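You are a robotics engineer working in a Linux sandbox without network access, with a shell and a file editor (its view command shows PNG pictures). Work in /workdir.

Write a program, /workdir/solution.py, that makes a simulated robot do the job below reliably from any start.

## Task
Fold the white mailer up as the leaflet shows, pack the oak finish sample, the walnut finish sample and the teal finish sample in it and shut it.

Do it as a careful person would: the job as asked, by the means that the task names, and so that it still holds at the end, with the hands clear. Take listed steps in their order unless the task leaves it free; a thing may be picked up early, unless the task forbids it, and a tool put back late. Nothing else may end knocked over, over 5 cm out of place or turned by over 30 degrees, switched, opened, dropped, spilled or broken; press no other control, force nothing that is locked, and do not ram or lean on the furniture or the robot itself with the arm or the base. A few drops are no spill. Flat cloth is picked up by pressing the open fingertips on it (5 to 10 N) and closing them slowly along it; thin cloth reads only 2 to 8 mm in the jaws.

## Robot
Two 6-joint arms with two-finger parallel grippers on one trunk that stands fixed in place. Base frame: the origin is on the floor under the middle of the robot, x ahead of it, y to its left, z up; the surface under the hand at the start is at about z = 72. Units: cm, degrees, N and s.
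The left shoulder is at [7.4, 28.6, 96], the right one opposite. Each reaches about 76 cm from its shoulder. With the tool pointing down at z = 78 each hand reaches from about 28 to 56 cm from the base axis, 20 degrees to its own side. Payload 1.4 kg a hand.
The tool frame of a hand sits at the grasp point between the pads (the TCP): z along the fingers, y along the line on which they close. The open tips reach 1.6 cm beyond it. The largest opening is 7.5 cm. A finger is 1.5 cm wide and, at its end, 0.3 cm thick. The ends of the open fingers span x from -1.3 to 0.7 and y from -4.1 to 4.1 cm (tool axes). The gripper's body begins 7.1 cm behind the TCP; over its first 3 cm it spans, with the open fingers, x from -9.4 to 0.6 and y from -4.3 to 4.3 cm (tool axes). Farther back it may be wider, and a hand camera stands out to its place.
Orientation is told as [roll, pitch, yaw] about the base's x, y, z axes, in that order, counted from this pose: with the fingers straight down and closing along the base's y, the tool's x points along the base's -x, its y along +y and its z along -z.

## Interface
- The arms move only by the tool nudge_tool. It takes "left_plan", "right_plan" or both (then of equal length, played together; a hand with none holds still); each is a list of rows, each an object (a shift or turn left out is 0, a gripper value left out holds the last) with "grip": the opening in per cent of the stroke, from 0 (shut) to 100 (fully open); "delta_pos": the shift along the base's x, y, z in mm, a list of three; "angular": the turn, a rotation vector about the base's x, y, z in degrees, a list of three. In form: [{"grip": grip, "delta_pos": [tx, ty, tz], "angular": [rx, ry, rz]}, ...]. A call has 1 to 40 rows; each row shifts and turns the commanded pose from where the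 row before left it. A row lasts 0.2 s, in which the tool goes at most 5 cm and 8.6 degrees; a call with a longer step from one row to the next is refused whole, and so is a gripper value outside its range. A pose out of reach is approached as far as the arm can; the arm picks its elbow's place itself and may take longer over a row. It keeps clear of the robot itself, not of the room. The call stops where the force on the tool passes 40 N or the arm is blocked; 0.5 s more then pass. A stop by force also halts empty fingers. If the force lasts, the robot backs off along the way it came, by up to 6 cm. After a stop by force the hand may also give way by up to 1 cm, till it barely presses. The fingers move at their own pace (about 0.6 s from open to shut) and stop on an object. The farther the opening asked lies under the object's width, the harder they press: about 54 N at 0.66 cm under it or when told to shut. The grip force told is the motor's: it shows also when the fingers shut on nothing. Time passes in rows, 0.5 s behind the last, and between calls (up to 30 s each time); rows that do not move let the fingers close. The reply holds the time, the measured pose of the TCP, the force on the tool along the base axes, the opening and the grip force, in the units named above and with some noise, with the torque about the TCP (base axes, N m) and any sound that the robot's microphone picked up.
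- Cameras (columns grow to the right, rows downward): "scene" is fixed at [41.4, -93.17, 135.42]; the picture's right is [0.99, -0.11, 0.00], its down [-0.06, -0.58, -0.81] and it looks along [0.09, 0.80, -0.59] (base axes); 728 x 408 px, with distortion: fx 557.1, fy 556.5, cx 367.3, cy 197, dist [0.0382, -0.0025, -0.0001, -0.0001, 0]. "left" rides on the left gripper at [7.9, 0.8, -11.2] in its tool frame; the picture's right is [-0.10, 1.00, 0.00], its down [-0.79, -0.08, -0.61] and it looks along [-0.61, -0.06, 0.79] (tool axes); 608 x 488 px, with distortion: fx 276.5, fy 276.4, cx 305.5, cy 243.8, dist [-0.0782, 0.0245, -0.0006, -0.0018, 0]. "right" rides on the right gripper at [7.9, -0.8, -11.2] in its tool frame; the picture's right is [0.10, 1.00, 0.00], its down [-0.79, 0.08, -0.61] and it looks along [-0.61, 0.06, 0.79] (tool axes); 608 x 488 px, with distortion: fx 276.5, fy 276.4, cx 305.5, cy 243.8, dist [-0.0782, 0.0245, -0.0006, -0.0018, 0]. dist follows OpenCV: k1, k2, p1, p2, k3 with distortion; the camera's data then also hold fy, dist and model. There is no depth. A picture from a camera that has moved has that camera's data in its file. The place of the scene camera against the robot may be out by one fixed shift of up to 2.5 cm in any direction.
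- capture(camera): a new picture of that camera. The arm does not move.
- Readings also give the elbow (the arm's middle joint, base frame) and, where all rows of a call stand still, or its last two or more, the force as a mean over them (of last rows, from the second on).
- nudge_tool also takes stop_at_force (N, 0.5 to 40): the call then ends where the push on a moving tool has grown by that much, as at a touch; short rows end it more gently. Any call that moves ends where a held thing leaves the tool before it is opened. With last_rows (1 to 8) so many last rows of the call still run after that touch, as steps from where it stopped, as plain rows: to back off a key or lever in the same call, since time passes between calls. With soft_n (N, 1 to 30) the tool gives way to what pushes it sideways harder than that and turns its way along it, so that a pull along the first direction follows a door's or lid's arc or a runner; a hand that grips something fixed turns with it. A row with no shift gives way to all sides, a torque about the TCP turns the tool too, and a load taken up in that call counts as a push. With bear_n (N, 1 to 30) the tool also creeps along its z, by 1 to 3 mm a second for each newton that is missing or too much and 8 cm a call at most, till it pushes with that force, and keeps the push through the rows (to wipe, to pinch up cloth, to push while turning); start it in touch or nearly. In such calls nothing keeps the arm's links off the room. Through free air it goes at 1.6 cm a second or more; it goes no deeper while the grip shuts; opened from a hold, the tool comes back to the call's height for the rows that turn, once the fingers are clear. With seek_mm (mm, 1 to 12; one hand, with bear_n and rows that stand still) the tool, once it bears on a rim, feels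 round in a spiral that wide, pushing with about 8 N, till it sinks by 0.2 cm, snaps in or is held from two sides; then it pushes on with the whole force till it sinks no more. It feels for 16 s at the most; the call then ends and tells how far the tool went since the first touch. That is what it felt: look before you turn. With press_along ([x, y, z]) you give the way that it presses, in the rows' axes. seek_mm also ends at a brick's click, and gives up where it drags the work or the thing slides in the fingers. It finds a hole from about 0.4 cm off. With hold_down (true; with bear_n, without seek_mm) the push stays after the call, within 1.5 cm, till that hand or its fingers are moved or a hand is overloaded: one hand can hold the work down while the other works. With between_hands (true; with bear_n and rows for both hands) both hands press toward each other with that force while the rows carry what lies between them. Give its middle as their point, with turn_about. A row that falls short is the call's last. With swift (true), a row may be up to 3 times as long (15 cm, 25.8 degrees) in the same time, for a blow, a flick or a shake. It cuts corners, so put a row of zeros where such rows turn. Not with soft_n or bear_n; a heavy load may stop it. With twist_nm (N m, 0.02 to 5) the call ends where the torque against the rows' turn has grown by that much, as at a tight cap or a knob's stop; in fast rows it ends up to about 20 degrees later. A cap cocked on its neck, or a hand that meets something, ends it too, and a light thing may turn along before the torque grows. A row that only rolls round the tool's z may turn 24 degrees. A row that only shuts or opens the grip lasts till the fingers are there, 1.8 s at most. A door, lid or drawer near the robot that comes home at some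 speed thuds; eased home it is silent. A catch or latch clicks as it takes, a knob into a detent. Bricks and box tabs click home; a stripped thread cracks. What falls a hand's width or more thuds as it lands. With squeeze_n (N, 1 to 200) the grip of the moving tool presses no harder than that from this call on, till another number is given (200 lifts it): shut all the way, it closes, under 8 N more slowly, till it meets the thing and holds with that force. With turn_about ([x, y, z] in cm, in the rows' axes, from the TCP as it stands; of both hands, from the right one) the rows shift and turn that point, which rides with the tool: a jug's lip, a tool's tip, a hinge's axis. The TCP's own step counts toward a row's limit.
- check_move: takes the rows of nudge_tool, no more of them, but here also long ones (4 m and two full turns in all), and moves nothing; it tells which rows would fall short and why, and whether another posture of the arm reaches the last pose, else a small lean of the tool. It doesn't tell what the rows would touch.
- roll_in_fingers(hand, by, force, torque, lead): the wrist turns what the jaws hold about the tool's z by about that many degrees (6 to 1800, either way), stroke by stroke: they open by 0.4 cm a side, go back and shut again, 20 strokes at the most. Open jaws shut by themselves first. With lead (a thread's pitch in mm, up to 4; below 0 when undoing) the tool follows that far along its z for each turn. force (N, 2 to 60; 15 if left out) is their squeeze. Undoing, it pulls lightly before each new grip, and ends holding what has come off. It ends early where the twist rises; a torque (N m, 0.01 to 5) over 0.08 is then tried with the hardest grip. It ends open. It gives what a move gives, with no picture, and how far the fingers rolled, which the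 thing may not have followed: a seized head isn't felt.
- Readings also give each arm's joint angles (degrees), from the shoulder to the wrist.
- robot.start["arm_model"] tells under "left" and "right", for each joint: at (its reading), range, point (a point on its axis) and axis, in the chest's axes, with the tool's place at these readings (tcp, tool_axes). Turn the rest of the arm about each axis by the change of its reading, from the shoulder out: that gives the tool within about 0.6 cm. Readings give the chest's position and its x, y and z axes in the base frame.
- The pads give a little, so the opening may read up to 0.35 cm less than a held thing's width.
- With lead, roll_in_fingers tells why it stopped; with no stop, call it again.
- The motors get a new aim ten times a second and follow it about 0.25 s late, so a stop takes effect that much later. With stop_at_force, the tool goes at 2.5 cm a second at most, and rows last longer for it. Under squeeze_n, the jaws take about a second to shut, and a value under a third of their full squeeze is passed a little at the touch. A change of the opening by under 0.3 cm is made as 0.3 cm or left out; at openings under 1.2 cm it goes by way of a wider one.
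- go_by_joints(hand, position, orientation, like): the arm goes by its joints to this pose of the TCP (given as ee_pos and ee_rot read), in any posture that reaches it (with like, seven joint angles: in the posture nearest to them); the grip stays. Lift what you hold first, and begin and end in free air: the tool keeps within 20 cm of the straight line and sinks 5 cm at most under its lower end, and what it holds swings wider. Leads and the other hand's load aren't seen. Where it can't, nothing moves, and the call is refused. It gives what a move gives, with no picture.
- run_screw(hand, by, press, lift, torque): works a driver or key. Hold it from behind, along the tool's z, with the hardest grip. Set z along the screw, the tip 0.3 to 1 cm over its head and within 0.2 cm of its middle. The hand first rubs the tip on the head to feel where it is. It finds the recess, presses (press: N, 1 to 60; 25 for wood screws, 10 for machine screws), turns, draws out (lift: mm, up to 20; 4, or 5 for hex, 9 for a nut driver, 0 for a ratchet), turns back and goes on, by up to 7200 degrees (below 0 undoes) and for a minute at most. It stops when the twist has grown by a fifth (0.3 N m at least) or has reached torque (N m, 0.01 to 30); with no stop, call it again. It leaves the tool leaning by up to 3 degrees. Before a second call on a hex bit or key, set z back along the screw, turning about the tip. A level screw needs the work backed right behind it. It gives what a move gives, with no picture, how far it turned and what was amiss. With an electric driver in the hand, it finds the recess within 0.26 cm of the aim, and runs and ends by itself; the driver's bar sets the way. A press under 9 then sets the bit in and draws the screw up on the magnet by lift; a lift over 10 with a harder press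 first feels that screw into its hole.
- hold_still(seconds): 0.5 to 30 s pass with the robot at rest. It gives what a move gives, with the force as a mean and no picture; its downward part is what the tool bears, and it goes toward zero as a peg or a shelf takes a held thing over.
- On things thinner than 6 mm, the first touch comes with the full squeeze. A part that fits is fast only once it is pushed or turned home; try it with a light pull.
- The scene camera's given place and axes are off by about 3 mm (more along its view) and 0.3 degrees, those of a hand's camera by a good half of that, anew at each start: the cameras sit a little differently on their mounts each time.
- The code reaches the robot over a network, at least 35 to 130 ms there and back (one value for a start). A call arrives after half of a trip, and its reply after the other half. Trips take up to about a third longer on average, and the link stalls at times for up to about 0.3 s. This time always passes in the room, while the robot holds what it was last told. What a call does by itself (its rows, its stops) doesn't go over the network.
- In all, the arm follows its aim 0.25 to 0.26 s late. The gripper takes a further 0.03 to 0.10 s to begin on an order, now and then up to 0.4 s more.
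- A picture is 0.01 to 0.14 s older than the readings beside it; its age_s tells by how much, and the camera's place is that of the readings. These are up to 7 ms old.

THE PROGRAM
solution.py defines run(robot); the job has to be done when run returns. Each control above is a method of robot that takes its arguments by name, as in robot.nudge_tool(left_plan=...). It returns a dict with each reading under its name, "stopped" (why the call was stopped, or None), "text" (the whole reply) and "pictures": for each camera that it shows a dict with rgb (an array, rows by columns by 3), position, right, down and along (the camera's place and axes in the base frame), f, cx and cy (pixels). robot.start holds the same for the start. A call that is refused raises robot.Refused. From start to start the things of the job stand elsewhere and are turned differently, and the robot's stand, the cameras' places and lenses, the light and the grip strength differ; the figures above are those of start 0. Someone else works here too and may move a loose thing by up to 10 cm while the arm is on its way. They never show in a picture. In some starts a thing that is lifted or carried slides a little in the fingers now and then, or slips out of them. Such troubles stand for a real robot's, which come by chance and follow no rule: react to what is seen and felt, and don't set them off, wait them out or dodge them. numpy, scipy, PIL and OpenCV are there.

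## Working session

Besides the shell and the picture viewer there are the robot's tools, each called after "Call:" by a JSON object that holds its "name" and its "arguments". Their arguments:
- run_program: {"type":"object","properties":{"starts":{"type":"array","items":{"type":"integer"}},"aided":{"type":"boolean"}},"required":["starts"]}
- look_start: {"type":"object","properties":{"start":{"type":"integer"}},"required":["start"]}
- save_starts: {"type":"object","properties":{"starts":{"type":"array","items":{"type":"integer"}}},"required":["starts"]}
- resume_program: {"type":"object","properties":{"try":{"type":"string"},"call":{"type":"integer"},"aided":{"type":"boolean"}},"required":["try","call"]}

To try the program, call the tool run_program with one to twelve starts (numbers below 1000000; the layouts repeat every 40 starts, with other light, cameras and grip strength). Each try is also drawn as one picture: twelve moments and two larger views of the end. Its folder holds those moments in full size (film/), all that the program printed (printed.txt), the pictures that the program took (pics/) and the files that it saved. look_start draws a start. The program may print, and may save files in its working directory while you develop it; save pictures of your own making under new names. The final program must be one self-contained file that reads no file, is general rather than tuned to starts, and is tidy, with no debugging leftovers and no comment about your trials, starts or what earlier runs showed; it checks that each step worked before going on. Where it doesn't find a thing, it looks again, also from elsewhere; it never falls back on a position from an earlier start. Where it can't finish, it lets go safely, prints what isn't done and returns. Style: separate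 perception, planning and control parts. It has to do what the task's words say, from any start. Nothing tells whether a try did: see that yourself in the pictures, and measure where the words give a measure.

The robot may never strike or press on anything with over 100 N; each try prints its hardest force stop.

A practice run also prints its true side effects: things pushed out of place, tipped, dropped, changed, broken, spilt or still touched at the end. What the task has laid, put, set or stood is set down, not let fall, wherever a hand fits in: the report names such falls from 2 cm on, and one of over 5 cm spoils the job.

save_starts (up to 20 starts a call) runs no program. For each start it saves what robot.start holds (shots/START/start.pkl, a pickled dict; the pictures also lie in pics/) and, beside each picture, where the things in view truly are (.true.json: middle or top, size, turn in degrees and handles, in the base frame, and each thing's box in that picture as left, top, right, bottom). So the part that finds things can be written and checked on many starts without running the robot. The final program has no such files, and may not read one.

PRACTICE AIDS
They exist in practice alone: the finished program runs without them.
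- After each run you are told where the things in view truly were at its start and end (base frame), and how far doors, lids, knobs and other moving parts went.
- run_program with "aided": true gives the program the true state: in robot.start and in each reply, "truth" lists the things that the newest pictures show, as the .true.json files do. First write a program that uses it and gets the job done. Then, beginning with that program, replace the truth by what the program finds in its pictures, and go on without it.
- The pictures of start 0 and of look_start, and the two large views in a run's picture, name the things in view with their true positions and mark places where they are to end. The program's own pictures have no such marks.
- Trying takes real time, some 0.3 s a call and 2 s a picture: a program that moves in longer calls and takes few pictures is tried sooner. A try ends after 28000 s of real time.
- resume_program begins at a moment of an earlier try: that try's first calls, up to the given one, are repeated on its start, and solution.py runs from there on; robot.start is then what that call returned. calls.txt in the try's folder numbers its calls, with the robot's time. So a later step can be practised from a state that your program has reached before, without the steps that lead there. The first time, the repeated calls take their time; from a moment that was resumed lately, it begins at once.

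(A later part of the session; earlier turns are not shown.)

```bash
cd /workdir && sed -n 360,700p src/f_job.py; cat src/g_run.py; cat x1.py
```

```text
                return
            if attempt == 3:
                raise Trouble(f"the {ears[due[0]]} does not stay folded")
            for end in due:
                self.fold_ear(s, end, (133 if early and end > 0 else 150) + 5 * attempt)
            if early and 1 in due:
                self.right_back_wall()
            self.see(s, [overview(s)], loose={ears[1]: 10, ears[-1]: 10, "back wall": 5, "lid": 2, f"{NAME[s]} wing": 3})

    def right_back_wall(self):
        """Pushes the back wall, which the ear's swing has tipped back, upright by the lid's wing."""
        def wing(a, y=11.3):
            return tip_at(back_wall_arc(-y).point(a, 10.4, 1.1), leaning(48, -103, 90))

        self.hands.move({RIGHT: [tip_at(vec(3, -19, 11), leaning(48, -103, 90)), wing(52, 18), wing(52)]})
        self.hands.move({RIGHT: [wing(a) for a in (64, 75, 86, 100)]}, step=2, wait=2)
        self.hands.move({RIGHT: [wing(76), wing(76, 18), tip_at(vec(0, -20, 13), tilted(0, 0, -35))]}, step=2.5)
        self.folded({"back wall": 82, "right wing": 2})

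    def roll_side_wall(self, s):
        """Raises the side flap, rolls it over the ears and pinches it down inside."""
        hands, out = self.hands, s * Y
        arc, crown = Arc(vec(0, s * 9.83, 0.15), out, Z), Arc(vec(0, s * 9.5, 6.65), Z, -out)
        held = hands.aimed(-s)
        raised = held.moved(about(-9.83 * out, rot(X, s * 12))).pressing(-2 * Z)
        low = tilted(0, 0, s * 42)

        def under(a):
            attitude = tilted(0, -ramp(a, (30, 90), (0, 26)), s * ramp(a, (8, 50, 90), (42, 48, 30)))
            return tip_at(arc.point(a, ramp(a, (8, 60), (11.2, 10.8)), 0.4), attitude)

        hands.move({s: [tip_at(vec(0, s * 26, 9), tilted(0, 0, s * 38)), tip_at(vec(0, s * 25.5, 3), low)]})
        hands.move({-s: [held.pressing(-2 * Z), raised], s: tip_at(vec(0, s * 25.5, 0.8), low)}, step=1.5, turn=3, wait=1)
        hands.move({s: tip_at(vec(0, s * 21, 0.8), low)}, step=2)
        hands.move({-s: [held.pressing(-2 * Z), held]}, step=1.2, turn=3, wait=1)
        hands.move({s: [under(a) for a in range(10, 91, 10)]}, step=2.5)
        for a, opening, force in ((20, 3, 2), (45, 5, 3), (70, 6.5, 3), (95, 6.5, 3)):
            target = tip_at(crown.point(a, 4.3, 0.4), tilted(0, -32, s * ramp(a, (0, 80), (30, 0))), opening, -out)
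            hands.move({s: target.pressing(force * crown.normal(a))}, step=1.5)
        for y, z, opening, force in ((5.6, 5, 5.5, 3), (6.5, 3.6, 4.2, 2), (7.8, 2.8, 2.6, 1)):
            hands.move({s: tip_at(vec(0.3, s * y, z), tilted(0, -33, 0), opening, -out).pressing(-force * Z)}, step=1)
        pinch = tip_at(vec(0.5, s * 9.4, 1.7), tilted(0, -33, 0))
        hands.move({s: pinch.shifted(-0.7 * out).opened(3.2)}, step=1, wait=1)
        hands.move({s: pinch}, step=1, wait=5, squeeze_n=200)
        hands.move({s: [pinch.opened(1.5)] * 3 + [palm(s, 1.5, 8.3)]}, step=1, turn=4, wait=1)
        self.folded({f"{NAME[s]} {name}": angle for name, angle in (
            ("outer wall", 90), ("wall top", 70), ("inner wall", 108), ("front ear", 90), ("back ear", 90))})

    def press_home(self, s):
        """Presses on the side wall's top till its tabs click into the base."""
        hands = self.hands
        for force in (8, 15, 22):
            hands.move({s: palm(s, 0).pressing(-force * Z)}, step=0.7, turn=3, wait=3, squeeze_n=4)
            if "click" in hands.heard:
                hands.move({s: palm(s, 0).pressing(-max(force, 16) * Z)}, step=0.7, turn=3, wait=2)
                hands.move({s: palm(s, 0).pressing(-4 * Z)}, step=1, turn=3, wait=1)
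                self.locked.add(s)
                self.folded({f"{NAME[s]} wall top": 86, f"{NAME[s]} inner wall": 94, "front wall": 90, "back wall": 90})
                return
        raise Trouble(f"the {NAME[s]} wall does not click home")

    def clamp_ears(self):
        """A side wall only locks while the front and the back wall both stand all but square.
        The left hand sets the front wall. The right takes both its ears at a measured height
        and so draws the back wall upright as its fingertips go down to the floor."""
        hands, angles = self.hands, self.tracker.angles
        front = about(front_wall_arc(5).centre, rot(Y, SQUARE - angles["front wall"]))
        floor = spot_at(vec(0.65, 0, 1.6), vec(0.9, -9.49, CARD), tilted(0, -39, 0))
        astride = floor.shifted(-0.35 * Y).opened(4.5)
        hands.move({LEFT: hands.aimed(LEFT).moved(front), RIGHT: [astride.shifted((-2, 0, 10)), astride.shifted(2 * Z)]})
        hands.hover(RIGHT, astride, np.clip((SQUARE + 0.3 - angles["back wall"]) / 11.2, 0.2, 1.2))
        here = hands.stance(RIGHT)
        hands.move({RIGHT: [here, here.opened(1.2)]}, wait=1)
        hands.move({RIGHT: here.opened(0)}, wait=4, squeeze_n=4)
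        hands.move({RIGHT: floor.pressing(-10 * Z)}, step=0.5, turn=3, wait=2)
        hands.move({RIGHT: floor.pressing(-12 * Z)}, step=0.5, turn=3, wait=3, squeeze_n=200)
        self.let_go(LEFT)
        self.holder = RIGHT
        self.folded({"front wall": SQUARE, "back wall": SQUARE, "right front ear": 90, "right back ear": 90})
        self.see(LEFT, [overview(LEFT)], loose={"back wall": 4, "front wall": 4, "lid": 2, "left wing": 3})
        for wall in ("front wall", "back wall"):
            self.require(wall, 84.5)

    def poke_wing(self, s):
        """Pushes a wing that leans forward out of the side flap's way."""
        poke = tip_at(vec(2.5, s * 13, 12.3), leaning(42, s * 125, -s * 90))
        self.hands.move({s: [poke.shifted((-3, s * 3, 2)), poke]})
        self.hands.move({s: poke.shifted(3.2 * X).pressing(1.5 * X)}, step=1.5, wait=1)
        self.hands.move({s: [poke, poke.shifted((-2, s * 6, 0))]}, step=2)

    def lock_wall(self, s):
        """Rolls a side wall over and locks it; the hand stays there as the holder."""
        hands, angles = self.hands, self.tracker.angles
        if angles[f"{NAME[s]} wing"] + angles["back wall"] + angles["lid"] > 91:
            self.poke_wing(s)
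        self.roll_side_wall(s)
        self.press_home(s)
        grip = hands.stance(s).opened(0)
        hands.move({s: grip}, step=1, turn=3, wait=3, squeeze_n=30)
        hands.move({s: grip.pressing(-12 * Z)}, step=0.8, turn=3, wait=1)
        self.let_go(-s)
        self.holder = s
        self.see(-s, [overview(-s)], loose={"lid": 2, f"{NAME[-s]} wing": 3, f"{NAME[-s]} back ear": 8})

    def move_to_middle(self):
        """The right hand takes the mailer to where both arms reach it well."""
        hands = self.hands
        if not self.holder:
            self.hold_side_wall(RIGHT, palm(RIGHT, 0, 7.6))
        grip = hands.aimed(RIGHT).pressing(0)
        points = np.vstack([footprint(self.tracker.angles), block((-6, 6), [-12], [0])])
        site = best_site(vec(42, 7), lambda xy: room(points, [(*xy, 0)], self.samples.values()))
        self.carry(RIGHT, grip, np.r_[site, 0])
        hands.move({RIGHT: grip.pressing(-12 * Z)}, step=0.8, turn=3, wait=1)
        self.folded({}, 1, 3)
        self.see(LEFT, [overview(LEFT)], loose={"lid": 2, "left wing": 3})
        self.require_place(site)

    # ---- lid flaps

    def fold_wing(self, s):
        wing = f"{NAME[s]} wing"
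        for _ in range(3):
            if self.tracker.angles[wing] < 82:
                self.swing_wing(s)
                self.folded({wing: 90})
                self.see(s, [overview(s)], loose={"lid": 3, wing: 10})
        self.require(wing, 82)

    def swing_wing(self, s):
        hands = self.hands

        def push(a, force=0, behind=0.5):
            arc = Arc(vec(ramp(a, (0, 25, 70, 110), (5.65, 5.0, 5.1, 5.9)), s * 8.75, 12.4), s * Y, -X)
            point = arc.point(a, ramp(a, (0, 30, 110, 140), (3.8, 4.6, 4.6, 4.2)), behind)
            attitude = level_hand(s, ramp(a, (0, 45, 90, 165), (15, 35, 30, 60)))
            return tip_at(point, attitude).pressing(force * arc.normal(a))

        start = push(0, behind=2.4)
        hands.move({s: [start.shifted((-6, s * 7.5, 1)), start.shifted((0, s * 4.5, 0)), start]})
        hands.move({s: [push(a, 2.3) for a in (*range(0, 151, 15), 160)]}, step=1)
        hands.dwell(8)
        hands.move({s: [push(a, behind=1) for a in (150, 125, 100, 75)] + [push(70).shifted((-2, s * 5, 2))]}, step=2.5)

    def hold_for_shutting(self):
        self.hold_side_wall(LEFT, tip_at(vec(-1.7, 9.4, 5.2), tilted(0, -54, 0)))

    def fold_tuck(self):
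        """The flap's spring is what keeps the lid shut, so it is creased no more than it has to be."""
        for attempt in range(3):
            if self.tracker.angles["tuck"] < 52:
                self.swing_tuck(105 + 8 * attempt)
                self.folded({"tuck": 63})
                self.see(RIGHT, [[tip_at(vec(-5, -14, 19), tilted(20, -15, -35), 4), overview(RIGHT)]],
                         loose={"lid": 3, "tuck": 10})
        self.require("tuck", 52)

    def swing_tuck(self, peak):
        """The jaws turn the tuck flap square; the upper finger then pushes it on."""
        hands, arc = self.hands, Arc(vec(5.65, -3.5, 17.65), Z, -X)

        def fork(a):
            c, s = cos_sin(ramp(a, (0, 50), (56, 42)))
            z = s * Y - c * arc.along(a)
            x = -c * Y - s * arc.along(a)
            return np.c_[x, np.cross(z, x), z]

        def grip(a, opening=0):
            return tip_at(arc.point(a, 3.9), fork(a), opening)

        def push(a, opening=2.4):
            return tip_at(arc.point(a, 4.1, 0.15) + 0.6 * X, fork(78), opening, Z)

        start = self.tracker.angles["tuck"]
        hands.move({RIGHT: [tip_at(vec(0, -18, 22), fork(10), 4), grip(start, 4).drawn_back(7), grip(start, 4)]}, step=2.5)
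        hands.move({RIGHT: grip(start)}, wait=4, squeeze_n=20)
        hands.move({RIGHT: [grip(a) for a in np.linspace(start, 80, 9)]}, turn=5, wait=2)
        hands.move({RIGHT: [push(82, 0.8).pressing(3 * arc.normal(82)), push(84).pressing(5 * arc.normal(84))]},
                   step=0.6, wait=1, squeeze_n=200)
        angle, force = 82, 5.5
        for _ in range(12):
            goal = min(angle + 12, peak)
            hands.move({RIGHT: push(goal).pressing(force * arc.normal((angle + goal) / 2))}, step=0.8, wait=1)
            finger = apply(hands.tool(RIGHT), apply(inverse(push(goal).pose), push(goal).point))
            reached, radius = arc.polar(finger - 0.6 * X)
            if reached >= peak - 3 or (force >= 11 or reached > peak - 10) and reached < angle + 2:
                break
            angle, force = reached, np.clip(force + 2 * np.radians(goal - reached) * radius, 0, 11)
        hands.move({RIGHT: [push(a) for a in (95, 80, 65)] + [push(65).drawn_back(6)]}, step=1.5)

    # ---- samples

    def pack(self, name):
        hands = self.hands
        hands.move({LEFT: self.packing_view()})
        for height in (BOARD, 0, BOARD, 0):
            if self.pick(name, height):
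                break
        else:
            raise Trouble(f"the {name} sample could not be picked up")
        level = CARD + len(self.packed) * SAMPLE[2]
        down = tip_at(vec(0.6, -1, level + 0.55), tilted(0, -35, 0))
        over = down.shifted((8.9 - level) * Z - 0.8 * X)
        beside = tip_at(vec(-2, -17, 9.5), tilted(30, -27, -12))
        hands.move({RIGHT: beside})
        self.folded({}, 0.2, 1)
        self.see(LEFT, loose={"lid": 2})
        for path in ([over], [down.shifted(1.2 * Z)]):
            if hands.opening(RIGHT) < 4:
                raise Trouble(f"the {name} sample slipped out of the fingers")
            hands.move({RIGHT: path})
        hands.move({RIGHT: down.pressing(-2 * Z)}, step=0.7, wait=1)
        hands.move({RIGHT: down.opened(6.8)}, wait=3)
        hands.move({RIGHT: [over.opened(6.8), beside.opened(7.5)]})
        if not self.in_mailer(name):
            raise Trouble(f"the {name} sample is not seen in the mailer")

    def in_mailer(self, name):
        """Looks whether a sample lies on top of those already packed."""
        self.folded({}, 0.2, 1)
        self.see(LEFT, [self.packing_view()], loose={"lid": 2})
        top = CARD + (len(self.packed) + 1) * SAMPLE[2]
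        place = self.eyes.samples(LEFT, self.hands.frame @ pose(p=top * Z), 10).get(name)
        if place is not None and (abs(place[:2]) < (4, 7)).all():
            self.packed.append(name)
        return name in self.packed

    @staticmethod
    def packing_view():
        return overview(LEFT).shifted((2, 9, 0))

    def pick(self, name, height):
        """Takes a sample that lies `height` over the table by its long sides."""
        hands = self.hands
        for _ in range(3):
            x, y, heading = self.samples[name]
            heading = wrap(heading - 65, 180) + 65
            site = on_table((x, y, heading)) @ pose(p=height * Z)
            grip = tip_at(vec(0, 0, 0.55), tilted(0, -35, 0), 7.4)
            hands.move({RIGHT: tip_at(vec(-2.5, 0, 9), tilted(0, -25, 0), 7.5)}, wait=1, frame=site)
            hands.settle(RIGHT)
            plane = pose(p=(x, y, TABLE + height + SAMPLE[2]))
            place = self.eyes.samples(RIGHT, plane, 16).get(name)
            if place is None:
                self.find_samples([name])
                continue
            self.samples[name] = place + (x, y, 0)
            if np.linalg.norm(place[:2]) < 2.5:
                break
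        x, y, heading = self.samples[name]
        site = on_table((x, y, wrap(heading - 65, 180) + 65)) @ pose(p=height * Z)
        hands.move({RIGHT: grip.shifted(3 * Z)}, frame=site)
        hands.move({RIGHT: grip}, step=1.5, wait=1, frame=site)
        hands.move({RIGHT: grip.opened(0)}, wait=4, frame=site, squeeze_n=30)
        hands.move({RIGHT: grip.opened(0).shifted(3 * Z)}, step=1.5, wait=1, frame=site)
        if abs(hands.opening(RIGHT) - SAMPLE[1]) < 0.6:
            return True
        hands.move({RIGHT: grip.shifted(6 * Z)}, frame=site, squeeze_n=200)
        return False

    def ready_to_pack(self):
        self.let_go(RIGHT)
        self.hands.move({RIGHT: tip_at(vec(-2, -18, 12), tilted(30, -25, -10), 7.5)})

    # ---- shutting

    def shut_lid(self):
        """The left hand draws the lid down by its fold while the right guides the tuck flap in."""
        hands, arc = self.hands, Arc(vec(5.65, 0, 6.65), Z, -X)
        flat, slant = level_hand(LEFT, 35, 52), leaning(55, -116, -95)
        lower = -np.sign(flat[2, 1])

        def lid(a, push=2, bear=0):
            hook = spot_at(vec(0.65, 0.8 * lower, -0.6), arc.point(a, 11.15) + Y, flat)
            top = spot_at(vec(0.3, 0.25 * lower, 1.6), arc.point(a, 9.2, 0.15), flat)
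            shift = ramp(a, (46, 58), (0, 1)) * (top.pose - hook.pose)[:3, 3]
            return hook.shifted(shift).pressing(push * arc.normal(a) - bear * arc.along(a))

        def tuck(a, fold, force, radius=4.4, behind=0.15):
            flap = Arc(arc.point(a, 11) - 1.5 * Y, arc.along(a), arc.normal(a))
            return tip_at(flap.point(fold, radius, behind), slant).pressing(force * flap.normal(fold))

        def front(x, z):
            return tip_at(vec(x, -1.5, z), slant)

        hands.move({RIGHT: [tip_at(vec(-6, -12, 16), leaning(45, -120, 150)), tip_at(vec(-7, -10, 12), leaning(55, -116, -150)),
                            tip_at(vec(-8, -8, 9), slant)]}, squeeze_n=200)
        self.let_go(LEFT)
        hands.move({LEFT: [tip_at(vec(-3, 14, 15), level_hand(LEFT, 45, 50)), lid(0, 0).shifted((-4, 6, 5)),
                           lid(0, 0).shifted(2.5 * Z)], RIGHT: [front(-8, 7), front(-7.5, 4), front(-6.2, 3.7)]})
        hands.move({LEFT: lid(0, 0, 2)}, step=1, wait=1)
        hands.move({LEFT: [lid(a, 2, ramp(a, (15, 45), (2, 0.5))) for a in range(5, 46, 5)]}, step=1)
        rest = self.tracker.angles["tuck"]
        hands.move({RIGHT: [front(-8.5, 5), front(-10, 9), tuck(45, rest, 0, 8.3), tuck(45, rest, 0, 7, 2), tuck(45, rest, 0, 4.6, 1.8)],
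                    LEFT: [lid(45, 1.5), lid(47, 1.5)]}, step=1.8)
        force, folds = 3, np.linspace(rest, 116, 5)
        hands.move({RIGHT: [tuck(45, fold, push) for fold, push in zip(folds, np.linspace(0.5, force, 5))]}, step=1, wait=1)
        for a, fold in ((47, 116), (47, 116), (47, 116), (53, 116), (59, 113), (65, 107)):
            aimed = hands.aimed(RIGHT)
            force = np.clip(force + 2.2 * (aimed.point - hands.tip(RIGHT)) @ unit(aimed.force), 1, 8)
            hands.move({LEFT: lid(a, 3), RIGHT: tuck(a, fold, force, ramp(a, (47, 65), (4.4, 3.7)))}, step=1, wait=1)
        hands.move({RIGHT: [tuck(65, 100, 0, 3.4, 1), front(-9, 10), front(-11, 11).shifted(-4 * Y)]}, step=1.5)
        hands.move({LEFT: [lid(a) for a in (72, 78, 84, 90)]}, step=1, wait=1)
        for force in (6, 12):
            hands.move({LEFT: lid(90, force)}, step=0.7, wait=2)
        hands.dwell(15)
        hands.move({LEFT: [lid(90, 0), lid(90, 0).shifted((0, 3, 9))]}, step=1.5)
        hands.move({RIGHT: [tip_at(vec(-8, -12, 16), leaning(45, -116, -150)), overview(RIGHT)], LEFT: overview(LEFT)}, wait=1)
        self.folded({"lid": 90, "tuck": 90}, 0.6, 3)
        self.see(LEFT, loose={"lid": 3}, others=AJAR)
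        self.require("lid", 85)

    def stages(self):
        """What is to be done, by which steps, and how to tell that it is done after all.
        Each stage can begin anew with both hands free."""
        def least(*names):
            return min(self.tracker.angles[name] for name in names)

        return [Stage("find the mailer and the samples", [self.survey], lambda: False),
                Stage("fold the front and the back wall",
                      [self.turn_blank, self.stand_back_wall, self.fold_front_wall, self.fold_back_wall],
                      lambda: least("front wall", "back wall") >= 74),
                Stage("lock the left wall",
                      [self.hold_front_wall, partial(self.fold_ears, RIGHT), self.clamp_ears,
                       partial(self.fold_ears, LEFT), partial(self.lock_wall, LEFT)], lambda: LEFT in self.locked),
                Stage("lock the right wall", [partial(self.fold_ears, RIGHT), partial(self.lock_wall, RIGHT)],
                      lambda: RIGHT in self.locked),
                Stage("fold the left wing", [self.move_to_middle, partial(self.fold_wing, LEFT), self.ready_to_pack],
                      lambda: least("left wing") >= 82),
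                *[Stage(f"pack the {name} sample", [partial(self.pack, name)], partial(self.in_mailer, name))
                  for name in SAMPLES],
                Stage("fold the lid's flaps and shut it",
                      [self.hold_for_shutting, partial(self.fold_wing, RIGHT), self.fold_tuck, self.shut_lid],
                      lambda: least("lid") >= 85)]


def attempt(job, stage):
    """Works at a stage till it is done; returns what stood in the way if it can't be."""
    for setbacks in range(ATTEMPTS):
        try:
            if setbacks:
                job.recover()
            if not (setbacks and stage.done()):
                for step in stage.steps:
                    step()
            return None
        except Trouble as error:
            trouble = error
    return trouble


def run(robot):
    job = Job(robot)
    stages = job.stages()
    for i, stage in enumerate(stages):
        trouble = attempt(job, stage)
        if trouble:
            job.withdraw()
            print(f"Stopped, as {trouble}. Not done: {', '.join(stage.text for stage in stages[i:])}.")
            return
    print("The mailer is folded, packed and shut.")
def x_1(job, spy):
    H = job.hands; arc = front_wall_arc(-3.5)
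    def A(): log('   ', {short(k): round(v, 1) for k, v in spy.angles().items() if abs(v) > .5})
    def push(a):
        attitude = leaning(ramp(a, (30, 60, 110, 140), (42, 30, 32, 38)), 170, 90)
        return tip_at(arc.point(a, ramp(a, (30, 140), (5.2, 4.7)), 0.4), attitude)
    job.eyes.look(RIGHT, {"back wall": 7, "front wall": 5})
    H.swing(RIGHT, arc, 20, 125, push, (5.5, 8.5), 16)
    def push2(a, behind=0.3): return tip_at(arc.point(a, 5.6, behind), leaning(ramp(a, (80, 145), (45, 30)), 170, 90))
    H.move({RIGHT: [push(100), push(75), push2(60, 1.2), push2(70)]}, step=2)
    H.swing(RIGHT, arc, 70, 140, push2, (2, 6), 20); A()
    for F in (6, 10, 14, 18, 22):
        a = arc.polar(H.tip(RIGHT), .3)[0]
        H.move({RIGHT: push2(a + 1).pressing(F * unit(vec(.35, 0, -1)))}, step=.7, wait=2); A()
    H.dwell(15); A()
    H.move({RIGHT: [push2(a) for a in range(140, 69, -10)] + [tip_at(vec(-11, -3.5, 6), leaning(35, 170, 90)), job.front_view()]}, step=2.5, wait=1); A()
    job.folded({"front wall": 85}); job.see(RIGHT, loose={"back wall": 7, "front wall": 7})
    arc = back_wall_arc(0)
    def push(a): return tip_at(arc.point(a, ramp(a, (60, 100), (6.8, 5.7)), 0.4), leaning(ramp(a, (60, 140), (55, 25)), 5, -90))
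    stop = tip_at(vec(-6.2, 0, 0.7), leaning(56, 170, 90))
    H.move({RIGHT: [stop.shifted((-5, 0, 4)), stop.shifted((-2.3, 0, 0.3))]})
    H.move({RIGHT: stop}, step=1.5)
    hold = H.aimed(LEFT).pressing(0)
    H.move({LEFT: [hold, hold.shifted((1, 0, 3)), hold.shifted((3, 0, 12))]}, step=2.5)
    H.move({LEFT: [tip_at(vec(8, 0, 24), tilted(-80, 15, 22)), tip_at(vec(21, 0, 24), tilted(-80, 25, 25)),
                       tip_at(vec(20, 0, 14), tilted(-82, 42, 15)), tip_at(vec(14, 0, 7.5), leaning(55, 5, -90))]}, step=4.5)
    H.swing(LEFT, arc, 58, 140, push, (3, 6), 16); A()
    for F in (6, 10, 14, 18, 22):
        a = arc.polar(H.tip(LEFT), .3)[0]
        H.move({LEFT: push(a + 1).pressing(F * unit(vec(-.35, 0, -1)))}, step=.7, wait=2); A()
    H.dwell(15); A()
    H.move({LEFT: [push(a) for a in range(140, 65, -10)] + [tip_at(vec(13, 0, 8), leaning(45, 5, -90))]}, step=2.5); A()
    H.move({RIGHT: [stop.shifted((-3, 0, 1.3)), job.front_view()]}, step=2.5, wait=1); A()
    H.dwell(10); A()
EXPERIMENT = x_1
```

```bash
cd /workdir && cat src/c_perception.py; cat dev.py
```

```text
# ---------------------------------------------------------------- perception

class View:
    """A picture without lens distortion, with maps of what tells card from plywood."""

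    def __init__(self, picture):
        self.focal = vec(picture["f"], picture.get("fy", picture["f"]))
        self.centre = vec(picture["cx"], picture["cy"])
        lens = np.array([[self.focal[0], 0, self.centre[0]], [0, self.focal[1], self.centre[1]], Z])
        self.rgb = cv2.undistort(np.asarray(picture["rgb"]), lens, np.array(picture.get("dist", np.zeros(5)), float))
        axes = np.c_[picture["right"], picture["down"], picture["along"]]
        self.read_pose = pose(Rotation.from_matrix(axes).as_matrix(), picture["position"])
        self.log = np.log(cv2.GaussianBlur(self.rgb.astype(np.float32), (0, 0), 0.6) + 8)
        self.blue = self.log[..., 2] - self.log[..., 0]
        self.light = np.ascontiguousarray(self.log[..., 1])
        bright = np.percentile(self.light, 90)
        dark = cv2.morphologyEx((self.light < bright - 1.3).astype(np.uint8), cv2.MORPH_OPEN, np.ones((7, 7)))
        self.clear = 1 - cv2.dilate(dark, np.ones((7, 7))).astype(np.float32)
        self.wood = np.percentile(self.blue[self.light > bright - 0.55], 25)
        self.card = np.clip((self.blue - self.wood - 0.05) / 0.07, 0, 1)

    def hide(self, points):
        """Leaves out what a convex body, given in the camera's frame, covers."""
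        ahead = points[points[:, 2] > 1]
        if len(ahead) > 2:
            hull = cv2.convexHull(np.round(self.pixels(ahead)).astype(np.int32))
            cv2.fillConvexPoly(self.clear, hull, 0)
            cv2.polylines(self.clear, [hull], True, 0, 9)

    def pixels(self, points):
        return points[..., :2] / np.maximum(points[..., 2:], 0.1) * self.focal + self.centre

    def rays(self, pixels):
        return np.c_[(pixels - self.centre) / self.focal, np.ones(len(pixels))]

    @staticmethod
    def read(image, pixels):
        return cv2.remap(image, pixels.astype(np.float32), None, cv2.INTER_LINEAR)

    def profiles(self, image, pixels, normals, radius):
        """Values of a map on a line through each pixel, averaged a little sideways."""
        line = pixels[:, None] + np.arange(-radius, radius + 1)[:, None] * normals[:, None]
        side = (normals[:, ::-1] * (1, -1))[:, None]
        return sum(self.read(image, line + k * side) for k in (-1.5, 0, 1.5)) / 3

    def card_ends(self, rim, radius):
        """How surely the card ends at each step along the normals of a predicted rim."""
        blue, light, card, clear = (self.profiles(image, rim.pixels, rim.normals, radius + 4)
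                                    for image in (self.blue, self.light, self.card, self.clear))

        def at(values, k):
            return values[:, 4 + k:values.shape[1] - 4 + k]

        warmer = sum(w * (at(blue, -k) - at(blue, k)) for k, w in ((1, 0.4), (2, 0.35), (3, 0.25)))
        darker = at(light, -1) - at(light, 1)
        step = np.where(rim.cut[:, None], darker, abs(darker)) * np.clip(warmer / 0.04, 0, 1)
        clear = at(clear, 0) > 0.99
        return np.maximum(warmer + 0.3 * step, 0), np.maximum(at(card, -2), at(card, -4)) * clear, clear[:, radius]


def find_samples(view, plane, span):
    """The samples whose tops lie in a plane (its pose in the camera's frame), within `span` of
    its origin. They are found by their white labels and told apart by their colours."""
    def disc(size):
        return cv2.getStructuringElement(cv2.MORPH_ELLIPSE, (size, size))

    def colours(centre, axes, alongs, acrosses):
        spots = centre + np.array([(a, b) for a in alongs for b in acrosses]) @ axes
        return view.read(view.log, view.pixels(apply(plane, np.c_[spots, np.zeros(len(spots))]))[None])[0]

    scale = 8
    grid = np.arange(-span, span, 1 / scale)
    spots = np.stack(np.meshgrid(grid, grid, [0]), -1)[:, :, 0]
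    white = view.read(view.log, view.pixels(apply(plane, spots))).min(2)
    white = cv2.morphologyEx(white, cv2.MORPH_CLOSE, disc(7))
    excess = cv2.morphologyEx(white, cv2.MORPH_TOPHAT, disc(23))
    _, patches, stats, _ = cv2.connectedComponentsWithStats((excess > 0.36).astype(np.uint8))
    found = {}
    for i in np.flatnonzero(abs(stats[:, 4] / scale ** 2 - 11) < 6):
        patch = patches == i
        points = spots[patch & (white > np.percentile(white[patch], 75) - 0.33)][:, :2]
        centre = points.mean(0)
        variances, axes = np.linalg.eigh(np.cov(points.T))
        axes = axes.T[::-1]
        if (abs(np.sqrt(12 * variances[::-1]) - LABEL) > (0.75, 0.5)).any():
            continue
        alongs = np.linspace(-3.2, 3.2, 9)
        own = np.median(colours(centre, axes, (-3.4, -3.1, 3.1, 3.4), (-0.5, 0, 0.5)), axis=0)
        unlike = [abs(colours(centre, axes, alongs, k * vec(1.9, 2.4, 2.9, 3.3)) - own).mean() for k in (1, -1)]
        red, green, blue = own - np.percentile(colours(centre, axes, alongs / 1.5, (-0.5, 0, 0.5)), 85, axis=0)
        if min(unlike) < 0.15 and max(red, green) - min(red, blue) > 0.25:
            name = "teal" if green > red + 0.2 else "walnut" if green < -0.75 else "oak"
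            centre = centre + axes[1] * LABEL_OFFSET * np.sign(unlike[1] - unlike[0])
            found[name] = np.r_[centre, np.degrees(np.arctan2(axes[0, 1], axes[0, 0]))]
    return found


Rim = namedtuple("Rim", "panels points pixels normals cut")


def cast(poses, rays):
    """Depth at which each camera ray meets the mailer, and whether that spot is white."""
    depth, white = np.full(len(rays), np.inf), np.zeros(len(rays), bool)
    for panel, T in zip(PANELS.values(), poses):
        normals = panel.normals @ T[:3, :3].T
        slope = rays @ normals.T + 1e-9
        reach = (panel.offsets + normals @ T[:3, 3]) / slope
        entry = np.where(slope < 0, reach, -np.inf)
        near = entry.max(1)
        hit = (near < np.where(slope > 0, reach, np.inf).min(1)) & (near > 0) & (near < depth)
        depth[hit], white[hit] = near[hit], panel.white[entry[hit].argmax(1)]
    return depth, white


def placed(poses, panels, points):
    return np.einsum("nij,nj->ni", poses[panels, :3, :3], points) + poses[panels, :3, 3]


def predict_rim(view, poses):
    """Points at which white card should border on a cut edge or on what lies behind.
    `poses` are the panels' in the camera's frame; the normals point away from the white."""
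    rim = np.vstack([panel.rim for panel in PANELS.values()])
    panels = np.concatenate([[i] * len(panel.rim) for i, panel in enumerate(PANELS.values())])
    points = placed(poses, panels, rim[:, :3])
    pixels = view.pixels(points)
    along = view.pixels(placed(poses, panels, rim[:, :3] + 0.7 * rim[:, 3:])) - pixels
    spacing = np.linalg.norm(along, axis=1)
    keep = (points[:, 2] > 4) & (spacing > 1.5) & (abs(pixels - view.centre) < view.centre - 8).all(1)
    panels, rim, points, pixels = panels[keep], rim[keep], points[keep], pixels[keep]
    normals = (along[keep] / spacing[keep, None])[:, ::-1] * (1, -1)
    offsets = vec(-2.5, -0.4, 0.4, 1.8)[:, None, None]
    hit, white = (a.reshape(4, -1) for a in cast(poses, view.rays((pixels + offsets * normals).reshape(-1, 2))))
    flip = white[2]
    border = np.where(flip, white[3] & ~white[1] & ~white[0], white[0] & white[1] & ~white[3])
    keep = border & (np.minimum(hit[1], hit[2]) > points[:, 2] - 0.35)
    cut = np.isfinite(np.where(flip, hit[0], hit[3]))
    normals[flip] *= -1
    eye, spots = inverse(poses[0])[:3, 3], apply(inverse(poses[0]), points)
    behind = eye + (spots - eye) * (eye[2] / np.maximum(eye[2] - spots[:, 2], 1e-3))[:, None]
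    foot = (spots[:, 2] < 0.4) & (poses[panels, :3, 2] @ poses[0, :3, 2] < 0.5)
    keep &= cut | ((np.linalg.norm(behind, axis=1) < 45) & ~foot)
    return Rim(panels[keep], rim[keep, :3], pixels[keep], normals[keep], cut[keep])


def rim_support(view, rim, tolerance):
    """For each rim point: 1 if the picture shows it, -1 if not, 0 if it is hidden."""
    if not len(rim.pixels):
        return np.zeros(0)
    drop, card, clear = view.card_ends(rim, tolerance)
    return np.where((drop * card).max(1) > 0.055, 1, -1) * clear


class Tracker:
    """Keeps the mailer's place and crease angles and both arms' errors, as a Kalman
    filter fed by fits of the mailer's model to the hand cameras' pictures."""

    SCATTER = vec(0.08, 0.08, 0.08, 0.15, 0.15, 0.15, 0.05, 0.3, 0.3)   # of camera and base, per picture
    SLOT = {LEFT: np.arange(3, 21), RIGHT: np.arange(21, 39)}

    def __init__(self, start):
        chest = np.array(start["chest position"], float)
        self.arms = {s: Arm(start["arm_model"][name], chest) for s, name in NAME.items()}
        self.mounts = {s: inverse(self.arms[s].tool) @ View(start["pictures"][name]).read_pose
                       for s, name in NAME.items()}
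        self.state = np.r_[40, 12, 0, Arm.ERROR, Arm.ERROR]
        self.covariance = np.diag(np.r_[0, 0, 0, Arm.SPREAD, Arm.SPREAD] ** 2)
        self.angles = {name: 0.0 for name in PANELS if name != "base"}
        self.spreads = {}

    @property
    def place(self):
        return self.state[:3].copy()

    def error(self, s):
        return self.state[self.SLOT[s]]

    def expect(self, place, shift, turn):
        """The mailer should now be at `place`, give or take so much."""
        self.state[:3] = place
        self.covariance[:3, :3] += np.diag(vec(shift, shift, turn) ** 2)

    def joints_of(self, s, view, near):
        """Joint angles at a picture, with the sag under the arm's weight."""
        joints = self.arms[s].solve(view.read_pose @ inverse(self.mounts[s]), near)
        return joints + self.arms[s].sag(joints)

    def camera(self, s, joints, error):
        return self.arms[s].true_tool(joints, error) @ self.mounts[s] @ small_move(error[12:])

    def search(self, view, camera, angles, shift, turn):
        """Likely places of the mailer within `shift` and `turn` of where it is thought to be."""
        poses = np.array(list(panel_poses(angles).values()))
        eye = inverse(on_table(self.place)) @ camera
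        aloft = pose(rot(X, 180), (8, 0, 45))
        if max(angles.values()) > 15:
            aloft = eye.copy()
            ahead = unit(vec(2, 0, 4) - eye[:3, 3])
            across = unit(np.cross(ahead, eye[:3, 1] + 0.01))
            aloft[:3, :3] = np.c_[-across, np.cross(across, ahead), ahead]
        seen = inverse(aloft) @ poses
        rim = predict_rim(view, seen)
        depth = placed(seen, rim.panels, rim.points)[:, 2:]
        step = rim.normals * view.focal / depth
        outer = view.rays(rim.pixels + step)
        free = np.flatnonzero(np.isinf(cast(seen, outer)[0]))[::2]
        probes = np.vstack([apply(aloft, (rays * depth)[free]) for rays in (view.rays(rim.pixels - step), outer)])
        card = cv2.GaussianBlur((2 * view.card - 1) * view.clear, (0, 0), 3)
        grid = np.arange(-shift, shift + 0.1, max(1, shift / 16))
        shifts = np.stack(np.meshgrid(grid, grid, [0]), -1).reshape(-1, 3)
        found, back = [], inverse(camera)
        for heading in self.place[2] + np.arange(-turn, turn + 0.1, max(4, turn / 30)):
            points = apply(back @ on_table((*self.place[:2], heading)), probes)
            values = view.read(card, view.pixels(points + (shifts @ back[:3, :3].T)[:, None]))
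            inside, outside = np.split(values, 2, axis=1)
            scores = np.minimum(inside, -outside).sum(1) + 0.25 * (inside - outside).sum(1)
            found.append((scores.max(), np.r_[self.place[:2] + shifts[scores.argmax(), :2], heading]))
        return [place for _, place in sorted(found, key=lambda entry: -entry[0])]

    def scan(self, view, base, angles, name, choices):
        """The angle of one crease that the picture bears out best."""
        scores = [rim_support(view, predict_rim(view, base @ np.array(list(
            panel_poses({**angles, name: choice}).values()))), 3).sum() for choice in choices]
        return float(choices[np.argmax(np.convolve(np.pad(scores, 1, "edge"), (1, 3, 1), "valid"))])

    def fit(self, s, view, joints, place, angles, loose):
        """Fits the model to a picture, beginning at `place` and `angles`; `loose` gives the
        spread of the creases that may be off. Returns None if too little is in view."""
        own, count = np.r_[0:3, self.SLOT[s]], len(self.state)
        prior = np.r_[self.state, np.zeros(9), [angles[name] for name in loose]]
        covariance = np.diag(np.r_[np.zeros(count), self.SCATTER, list(loose.values())] ** 2)
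        covariance[:count, :count] = self.covariance
        information = np.linalg.inv(covariance)
        active = np.r_[own, count:len(prior)]

        def base_at(v):
            camera = self.camera(s, joints, v[self.SLOT[s]]) @ small_move(v[count:count + 6])
            return inverse(camera) @ on_table(v) @ small_move(np.r_[0, 0, v[count + 6:count + 9], 0])

        def folds_at(v):
            return np.array(list(panel_poses({**angles, **dict(zip(loose, v[count + 9:]))}).values()))

        value, spread = np.r_[place, prior[3:]], covariance
        for shrink in (1, 0.6, 0.35, 0.2, 0.1, 0.05):
            base, folds = base_at(value), folds_at(value)
            rim = predict_rim(view, base @ folds)
            if len(rim.pixels) < 12:
                return None
            J = np.zeros((len(rim.pixels), len(prior)))
            for i in active:
                nudged = value + 0.01 * (np.arange(len(prior)) == i)
                poses = base_at(nudged) @ folds if i < count + 9 else base @ folds_at(nudged)
                J[:, i] = ((view.pixels(placed(poses, rim.panels, rim.points)) - rim.pixels) * rim.normals).sum(1) * 100
            doubt = np.clip(np.sqrt(((J @ covariance) * J).sum(1)), 0, 22) * shrink
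            radius = int(2 * doubt.max() + 5)
            drop, card, clear = view.card_ends(rim, radius)
            strength = np.minimum(drop, 0.2) * card * (drop >= np.roll(drop, 1, 1)) * (drop > np.roll(drop, -1, 1))
            strength[:, [0, -1]] = 0
            noise = np.hypot(0.7, 0.06 * view.focal[0] / placed(base @ folds, rim.panels, rim.points)[:, 2])
            step, rows = np.zeros(len(prior)), np.arange(len(J))
            for narrow in (1, 0.8, 0.6, 0.45):
                width = np.hypot(1.5 * noise, 1.5 * narrow * doubt)
                off = np.arange(-radius, radius + 1) - (J @ step)[:, None]
                pick = np.clip((strength * np.exp(-0.5 * (off / width[:, None]) ** 2)).argmax(1), 1, 2 * radius - 1)
                before, peak, after = (drop[rows, pick + k] for k in (-1, 0, 1))
                miss = pick - radius + np.clip(0.5 * (before - after) / np.minimum(before - 2 * peak + after, -1e-6), -1, 1)
                weight = (strength[rows, pick] > 0.05) * clear / (1 + ((miss - J @ step) / width) ** 2) ** 2
                weight /= (2 * noise) ** 2 + (0.7 * narrow * doubt) ** 2
                spread = np.linalg.inv(information + J.T @ (J * weight[:, None]))
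                step = spread @ (J.T @ (weight * miss) + information @ (prior - value))
            value = value + step
        rim = predict_rim(view, base_at(value) @ folds_at(value))
        support = rim_support(view, rim, 1)
        return Fit(value[:count], spread[:count, :count], {**angles, **dict(zip(loose, value[count + 9:]))},
                   dict(zip(loose, np.sqrt(np.diag(spread))[count + 9:])), rim, support, base_at(value))

    def accept(self, fit):
        self.state, self.covariance, self.angles, self.spreads = fit[:4]


class Fit(namedtuple("Fit", "state covariance angles spreads rim support base")):
    def share(self, *names):
        """How much of the predicted rim (of these panels) the picture shows."""
        chosen = [i for i, name in enumerate(PANELS) if name in names or not names]
        support = self.support[np.isin(self.rim.panels, chosen)]
        return (support > 0).sum() / (abs(support).sum() + 2)

    @property
    def score(self):
        return self.support.sum()




# ================= development harness (not part of the final program)
import base64, inspect, pickle, time, traceback, zlib
np.set_printoptions(precision=1, suppress=True, linewidth=200)
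_final_run = run


class Spy:
    def __init__(s, robot):
        s._r = robot; s.start = robot.start; s.Refused = robot.Refused; s.calls = 0; s.now = {}; s.T = {}; s.t = robot.start.get('t', 0)
        s.note(robot.start); s.shown = {}
    def note(s, r):
        s.t = r.get('t', s.t); s.now = {t['name']: t for t in r.get('truth', [])}; s.T.update(s.now)
    def __getattr__(s, k):
        def f(**kw):
            r = getattr(s._r, k)(**kw); s.calls += 1; s.note(r); s.last = r; return r
        return f
    def angles(s):
        o = {}
        for n, t in s.now.items():
            if 'now' in t: o[n.replace('white mailer ', '').replace('lid wing', 'wing').replace('tuck flap', 'tuck')] = t['now']
        return o
    def changes(s):
        o = []
        for n, a in sorted(s.angles().items()):
            if abs(a - s.shown.get(n, 0)) >= 1.5: s.shown[n] = a; o.append('%s=%.0f' % (short(n), a))
        return ' '.join(o)
    def place(s):
        m = s.now.get('white mailer')
        if not m: return None
        a = m['yaw']; v = [wrap(np.degrees(np.arctan2(t['axis'][1], t['axis'][0])) - a, 90) for t in s.now.values() if 'axis' in t and abs(t['axis'][2]) < .03]
        v = [x for x in v if abs(x) < .7]
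        return np.r_[m['centre'][:2], wrap(a + 90 + (np.mean(v) if v else 0))]


def short(n): return n if ' ' not in n else ''.join(w[0] for w in n.split())
def log(*a): print(' '.join(' '.join(str(x) for x in a).split()).replace('[ ', '[').replace(' ]', ']'), file=open('log.txt', 'a'))
def caller():
    for f in inspect.stack(0)[2:]:
        if isinstance(f.frame.f_locals.get('self'), Job) or f.function.startswith('x_'): return '%s:%d' % (f.function[:12], f.lineno)
def planar(T): return np.r_[T[:2, 3], np.degrees(np.arctan2(T[1, 0], T[0, 0]))]


def run(robot):
    spy = Spy(robot); job = Job(spy); H, E = job.hands, job.eyes; D = dict(G=None, pics=[], ck=[]); first = 0; t0 = time.process_time()
    def true_place():
        p = spy.place()
        return None if p is None or D['G'] is None else planar(D['G'] @ on_table(p))
    def box_error(always=False):
        p = true_place()
        if p is None: return ''
        e = planar(inverse(H.frame) @ on_table(p)); t = spy.now['white mailer']['tilt']; d = e - D.get('e', 0 * e)
        if not always and np.hypot(d[0], d[1]) < .25 and abs(d[2]) < 1: return ' tilt%d' % t if t > 1 else ''
        D['e'] = e
        return 'B%s' % e + (' tilt%d' % t if t > 1 else '')
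    move = H.move
    def logged_move(paths, *a, **kw):
        try: move(paths, *a, **kw)
        finally:
            o = []
            for s in paths:
                e = H.frame[:3, :3].T @ (H.tip(s, WORLD) - apply(H.target[s].pose, TIP))
                o.append('%s%s%s%s%s' % (NAME[s][0].upper(), H.tip(s), 'l%.0f' % np.degrees(np.arccos(-H.tool(s)[2, 2])) if LEAN else '', 'e%s' % e if np.linalg.norm(e) > .55 else '', ' o%.1f' % H.opening(s) if H.opening(s) > .05 else ''))
            x = {l for l in H.heard.split('\n') if any(k in l for k in ('heard', 'short by', 'stopped', 'left the')) and not l.startswith(('stops so', 'stopped: None'))}
            D['ck'].append(pickle.loads(pickle.dumps(dict(state(), step=None))))
            log('%.0f#%d' % (spy.t, spy.calls), caller(), *o, spy.changes(), box_error(), *[l[:150] for l in x])
    H.move = logged_move
    picture = E.picture
    def logged_picture(s):
        tr = job.tracker; o = picture(s); p = spy.last['pictures'].get(NAME[s])
        if p: D['pics'].append(dict(s=s, pic=dict(p, rgb=None), png=cv2.imencode('.png', np.asarray(p['rgb']))[1], joints=o[1], state=tr.state.copy(), cov=tr.covariance.copy(), angles=dict(tr.angles), truth=dict(spy.now), true_place=true_place(),
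                               true_angles=dict(spy.shown, **spy.angles()), tools={h: (H.tool(h, WORLD), H.opening(h)) for h in NAME}, where=caller(), t=spy.t))
        return o
    E.picture = logged_picture
    look = E.look
    def logged_look(s, loose=None, *a, **kw):
        if FAKE: return True
        fit = look(s, loose, *a, **kw); tr = job.tracker; A = spy.angles(); D['pics'][-1].update(loose=loose, args=(a, kw))
        log('  LOOK', len(D['pics']) - 1, NAME[s], 'share %.2f score %d' % (fit.share(), fit.score) if fit else 'FAILED', tr.place, box_error(True),
            *['%s %.0f/%s' % (short(n), tr.angles[n], '%.0f' % A[n] if n in A else '?') for n in dict.fromkeys([*(loose or ()), *[n for n in A if abs(A[n] - tr.angles[n]) > 8]])])
        if CHEAT and true_place() is not None:
            tr.angles.update(A); e = true_place() - tr.place
            if np.hypot(e[0], e[1]) > .6 or abs(wrap(e[2])) > 2.5: log('  CHEAT'); tr.state[:3] += np.r_[e[:2], wrap(e[2])]
            return fit or True
        return fit
    E.look = logged_look
    samples = E.samples
    def logged_samples(s, plane, span):
        o = samples(s, plane, span); D['pics'][-1].update(plane=plane, span=span); log('  SAMPLES', len(D['pics']) - 1, *['%s%s' % (k[0], v) for k, v in o.items()]); return o
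    if not FAKE: E.samples = logged_samples
    def state(): return dict(tr={k: v for k, v in job.tracker.__dict__.items() if k not in ('arms', 'expect')}, hands={k: v for k, v in H.__dict__.items() if k in ('command', 'grip', 'unsure')}, target={s: tuple(t) for s, t in H.target.items()},
                             job={k: v for k, v in job.__dict__.items() if k not in ('tracker', 'hands', 'eyes', 'stages', 'recover')}, G=D['G'], calls=spy.calls, shown=spy.shown, reply={k: v for k, v in H.reply.items() if k not in ('pictures', 'truth', 'arm_model')}, model=MODEL or {k: robot.start[k] for k in ('arm_model', 'chest position')})
    if RESUME:
        st = RESUME; job.tracker.__dict__.update(st['tr'] | dict(arms=job.tracker.arms)); H.__dict__.update(st['hands']); H.target = {s: Target(*t) for s, t in st['target'].items()}
        job.__dict__.update(st['job']); D['G'] = st['G']; spy.calls = st['calls']; spy.shown = st['shown']; first = st['step'] or 0; H.reply = st['reply']
    stages = job.stages(); count = [0]; index = iter(range(99))
    def wrapped(i, text, step):
        def f():
            if i == 1 and D['G'] is None and spy.place() is not None: D['G'] = H.frame @ inverse(on_table(spy.place()))
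            if not any(c['step'] == i for c in D['ck']): D['ck'].append(pickle.loads(pickle.dumps(dict(state(), step=i))))
            log('==', i, text, 'call', spy.calls); D['i'] = i
            if i >= LAST: raise KeyboardInterrupt
            try: step()
            except Trouble as e: log('!! TROUBLE', e); raise
        return f
    def skipped(i, f):
        def g():
            if i >= first or count[0]: count[0] = count[0] or 1; f()
        return g
    def dress(step): i = next(index); return skipped(i, wrapped(i, getattr(step, 'func', step).__name__ + str(getattr(step, 'args', '')), step))
    job.stages = lambda: [st._replace(steps=[dress(x) for x in st.steps]) for st in stages]
    recover = job.recover
    def logged_recover():
        log('== %d RECOVER call %d' % (D['i'], spy.calls)); count[0] += 1
        if count[0] > MAXREC + 1: raise KeyboardInterrupt
        try: recover()
        except Trouble as e: log('!! TROUBLE', e); raise
    job.recover = logged_recover
    real = Job; globals()['Job'] = type('J', (), dict(__new__=lambda c, r: job)); globals()['caller'].__globals__['Job0'] = real
    try:
        if FAKE: robot.attach(job, globals())
        if EXPERIMENT: EXPERIMENT(job, spy)
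        else: _final_run(robot)
    except KeyboardInterrupt: pass
    except Trouble as e: log('!! TROUBLE', e)
    except Exception: log(traceback.format_exc()); print(traceback.format_exc()[-500:])
    finally:
        log('END t %.0f cpu %.0f' % (spy.t, time.process_time() - t0), *['%s=%.0f' % (short(n), a) for n, a in spy.shown.items()])
        pickle.dump(D['pics'], open('pics.pkl', 'wb')); pickle.dump(D['ck'], open('ck.pkl', 'wb'))


def caller():
    f = inspect.currentframe().f_back.f_back
    while f:
        if type(f.f_locals.get('self')).__name__ == 'Job' and f.f_code.co_name not in ('see', '<lambda>') or f.f_code.co_name.startswith('x_'): return '%s:%d' % (f.f_code.co_name[:9], f.f_lineno)
        f = f.f_back


LEAN = True; FAKE = False; CHEAT = False; RESUME = None; MODEL = None; LAST = 99; MAXREC = 2; EXPERIMENT = None
```

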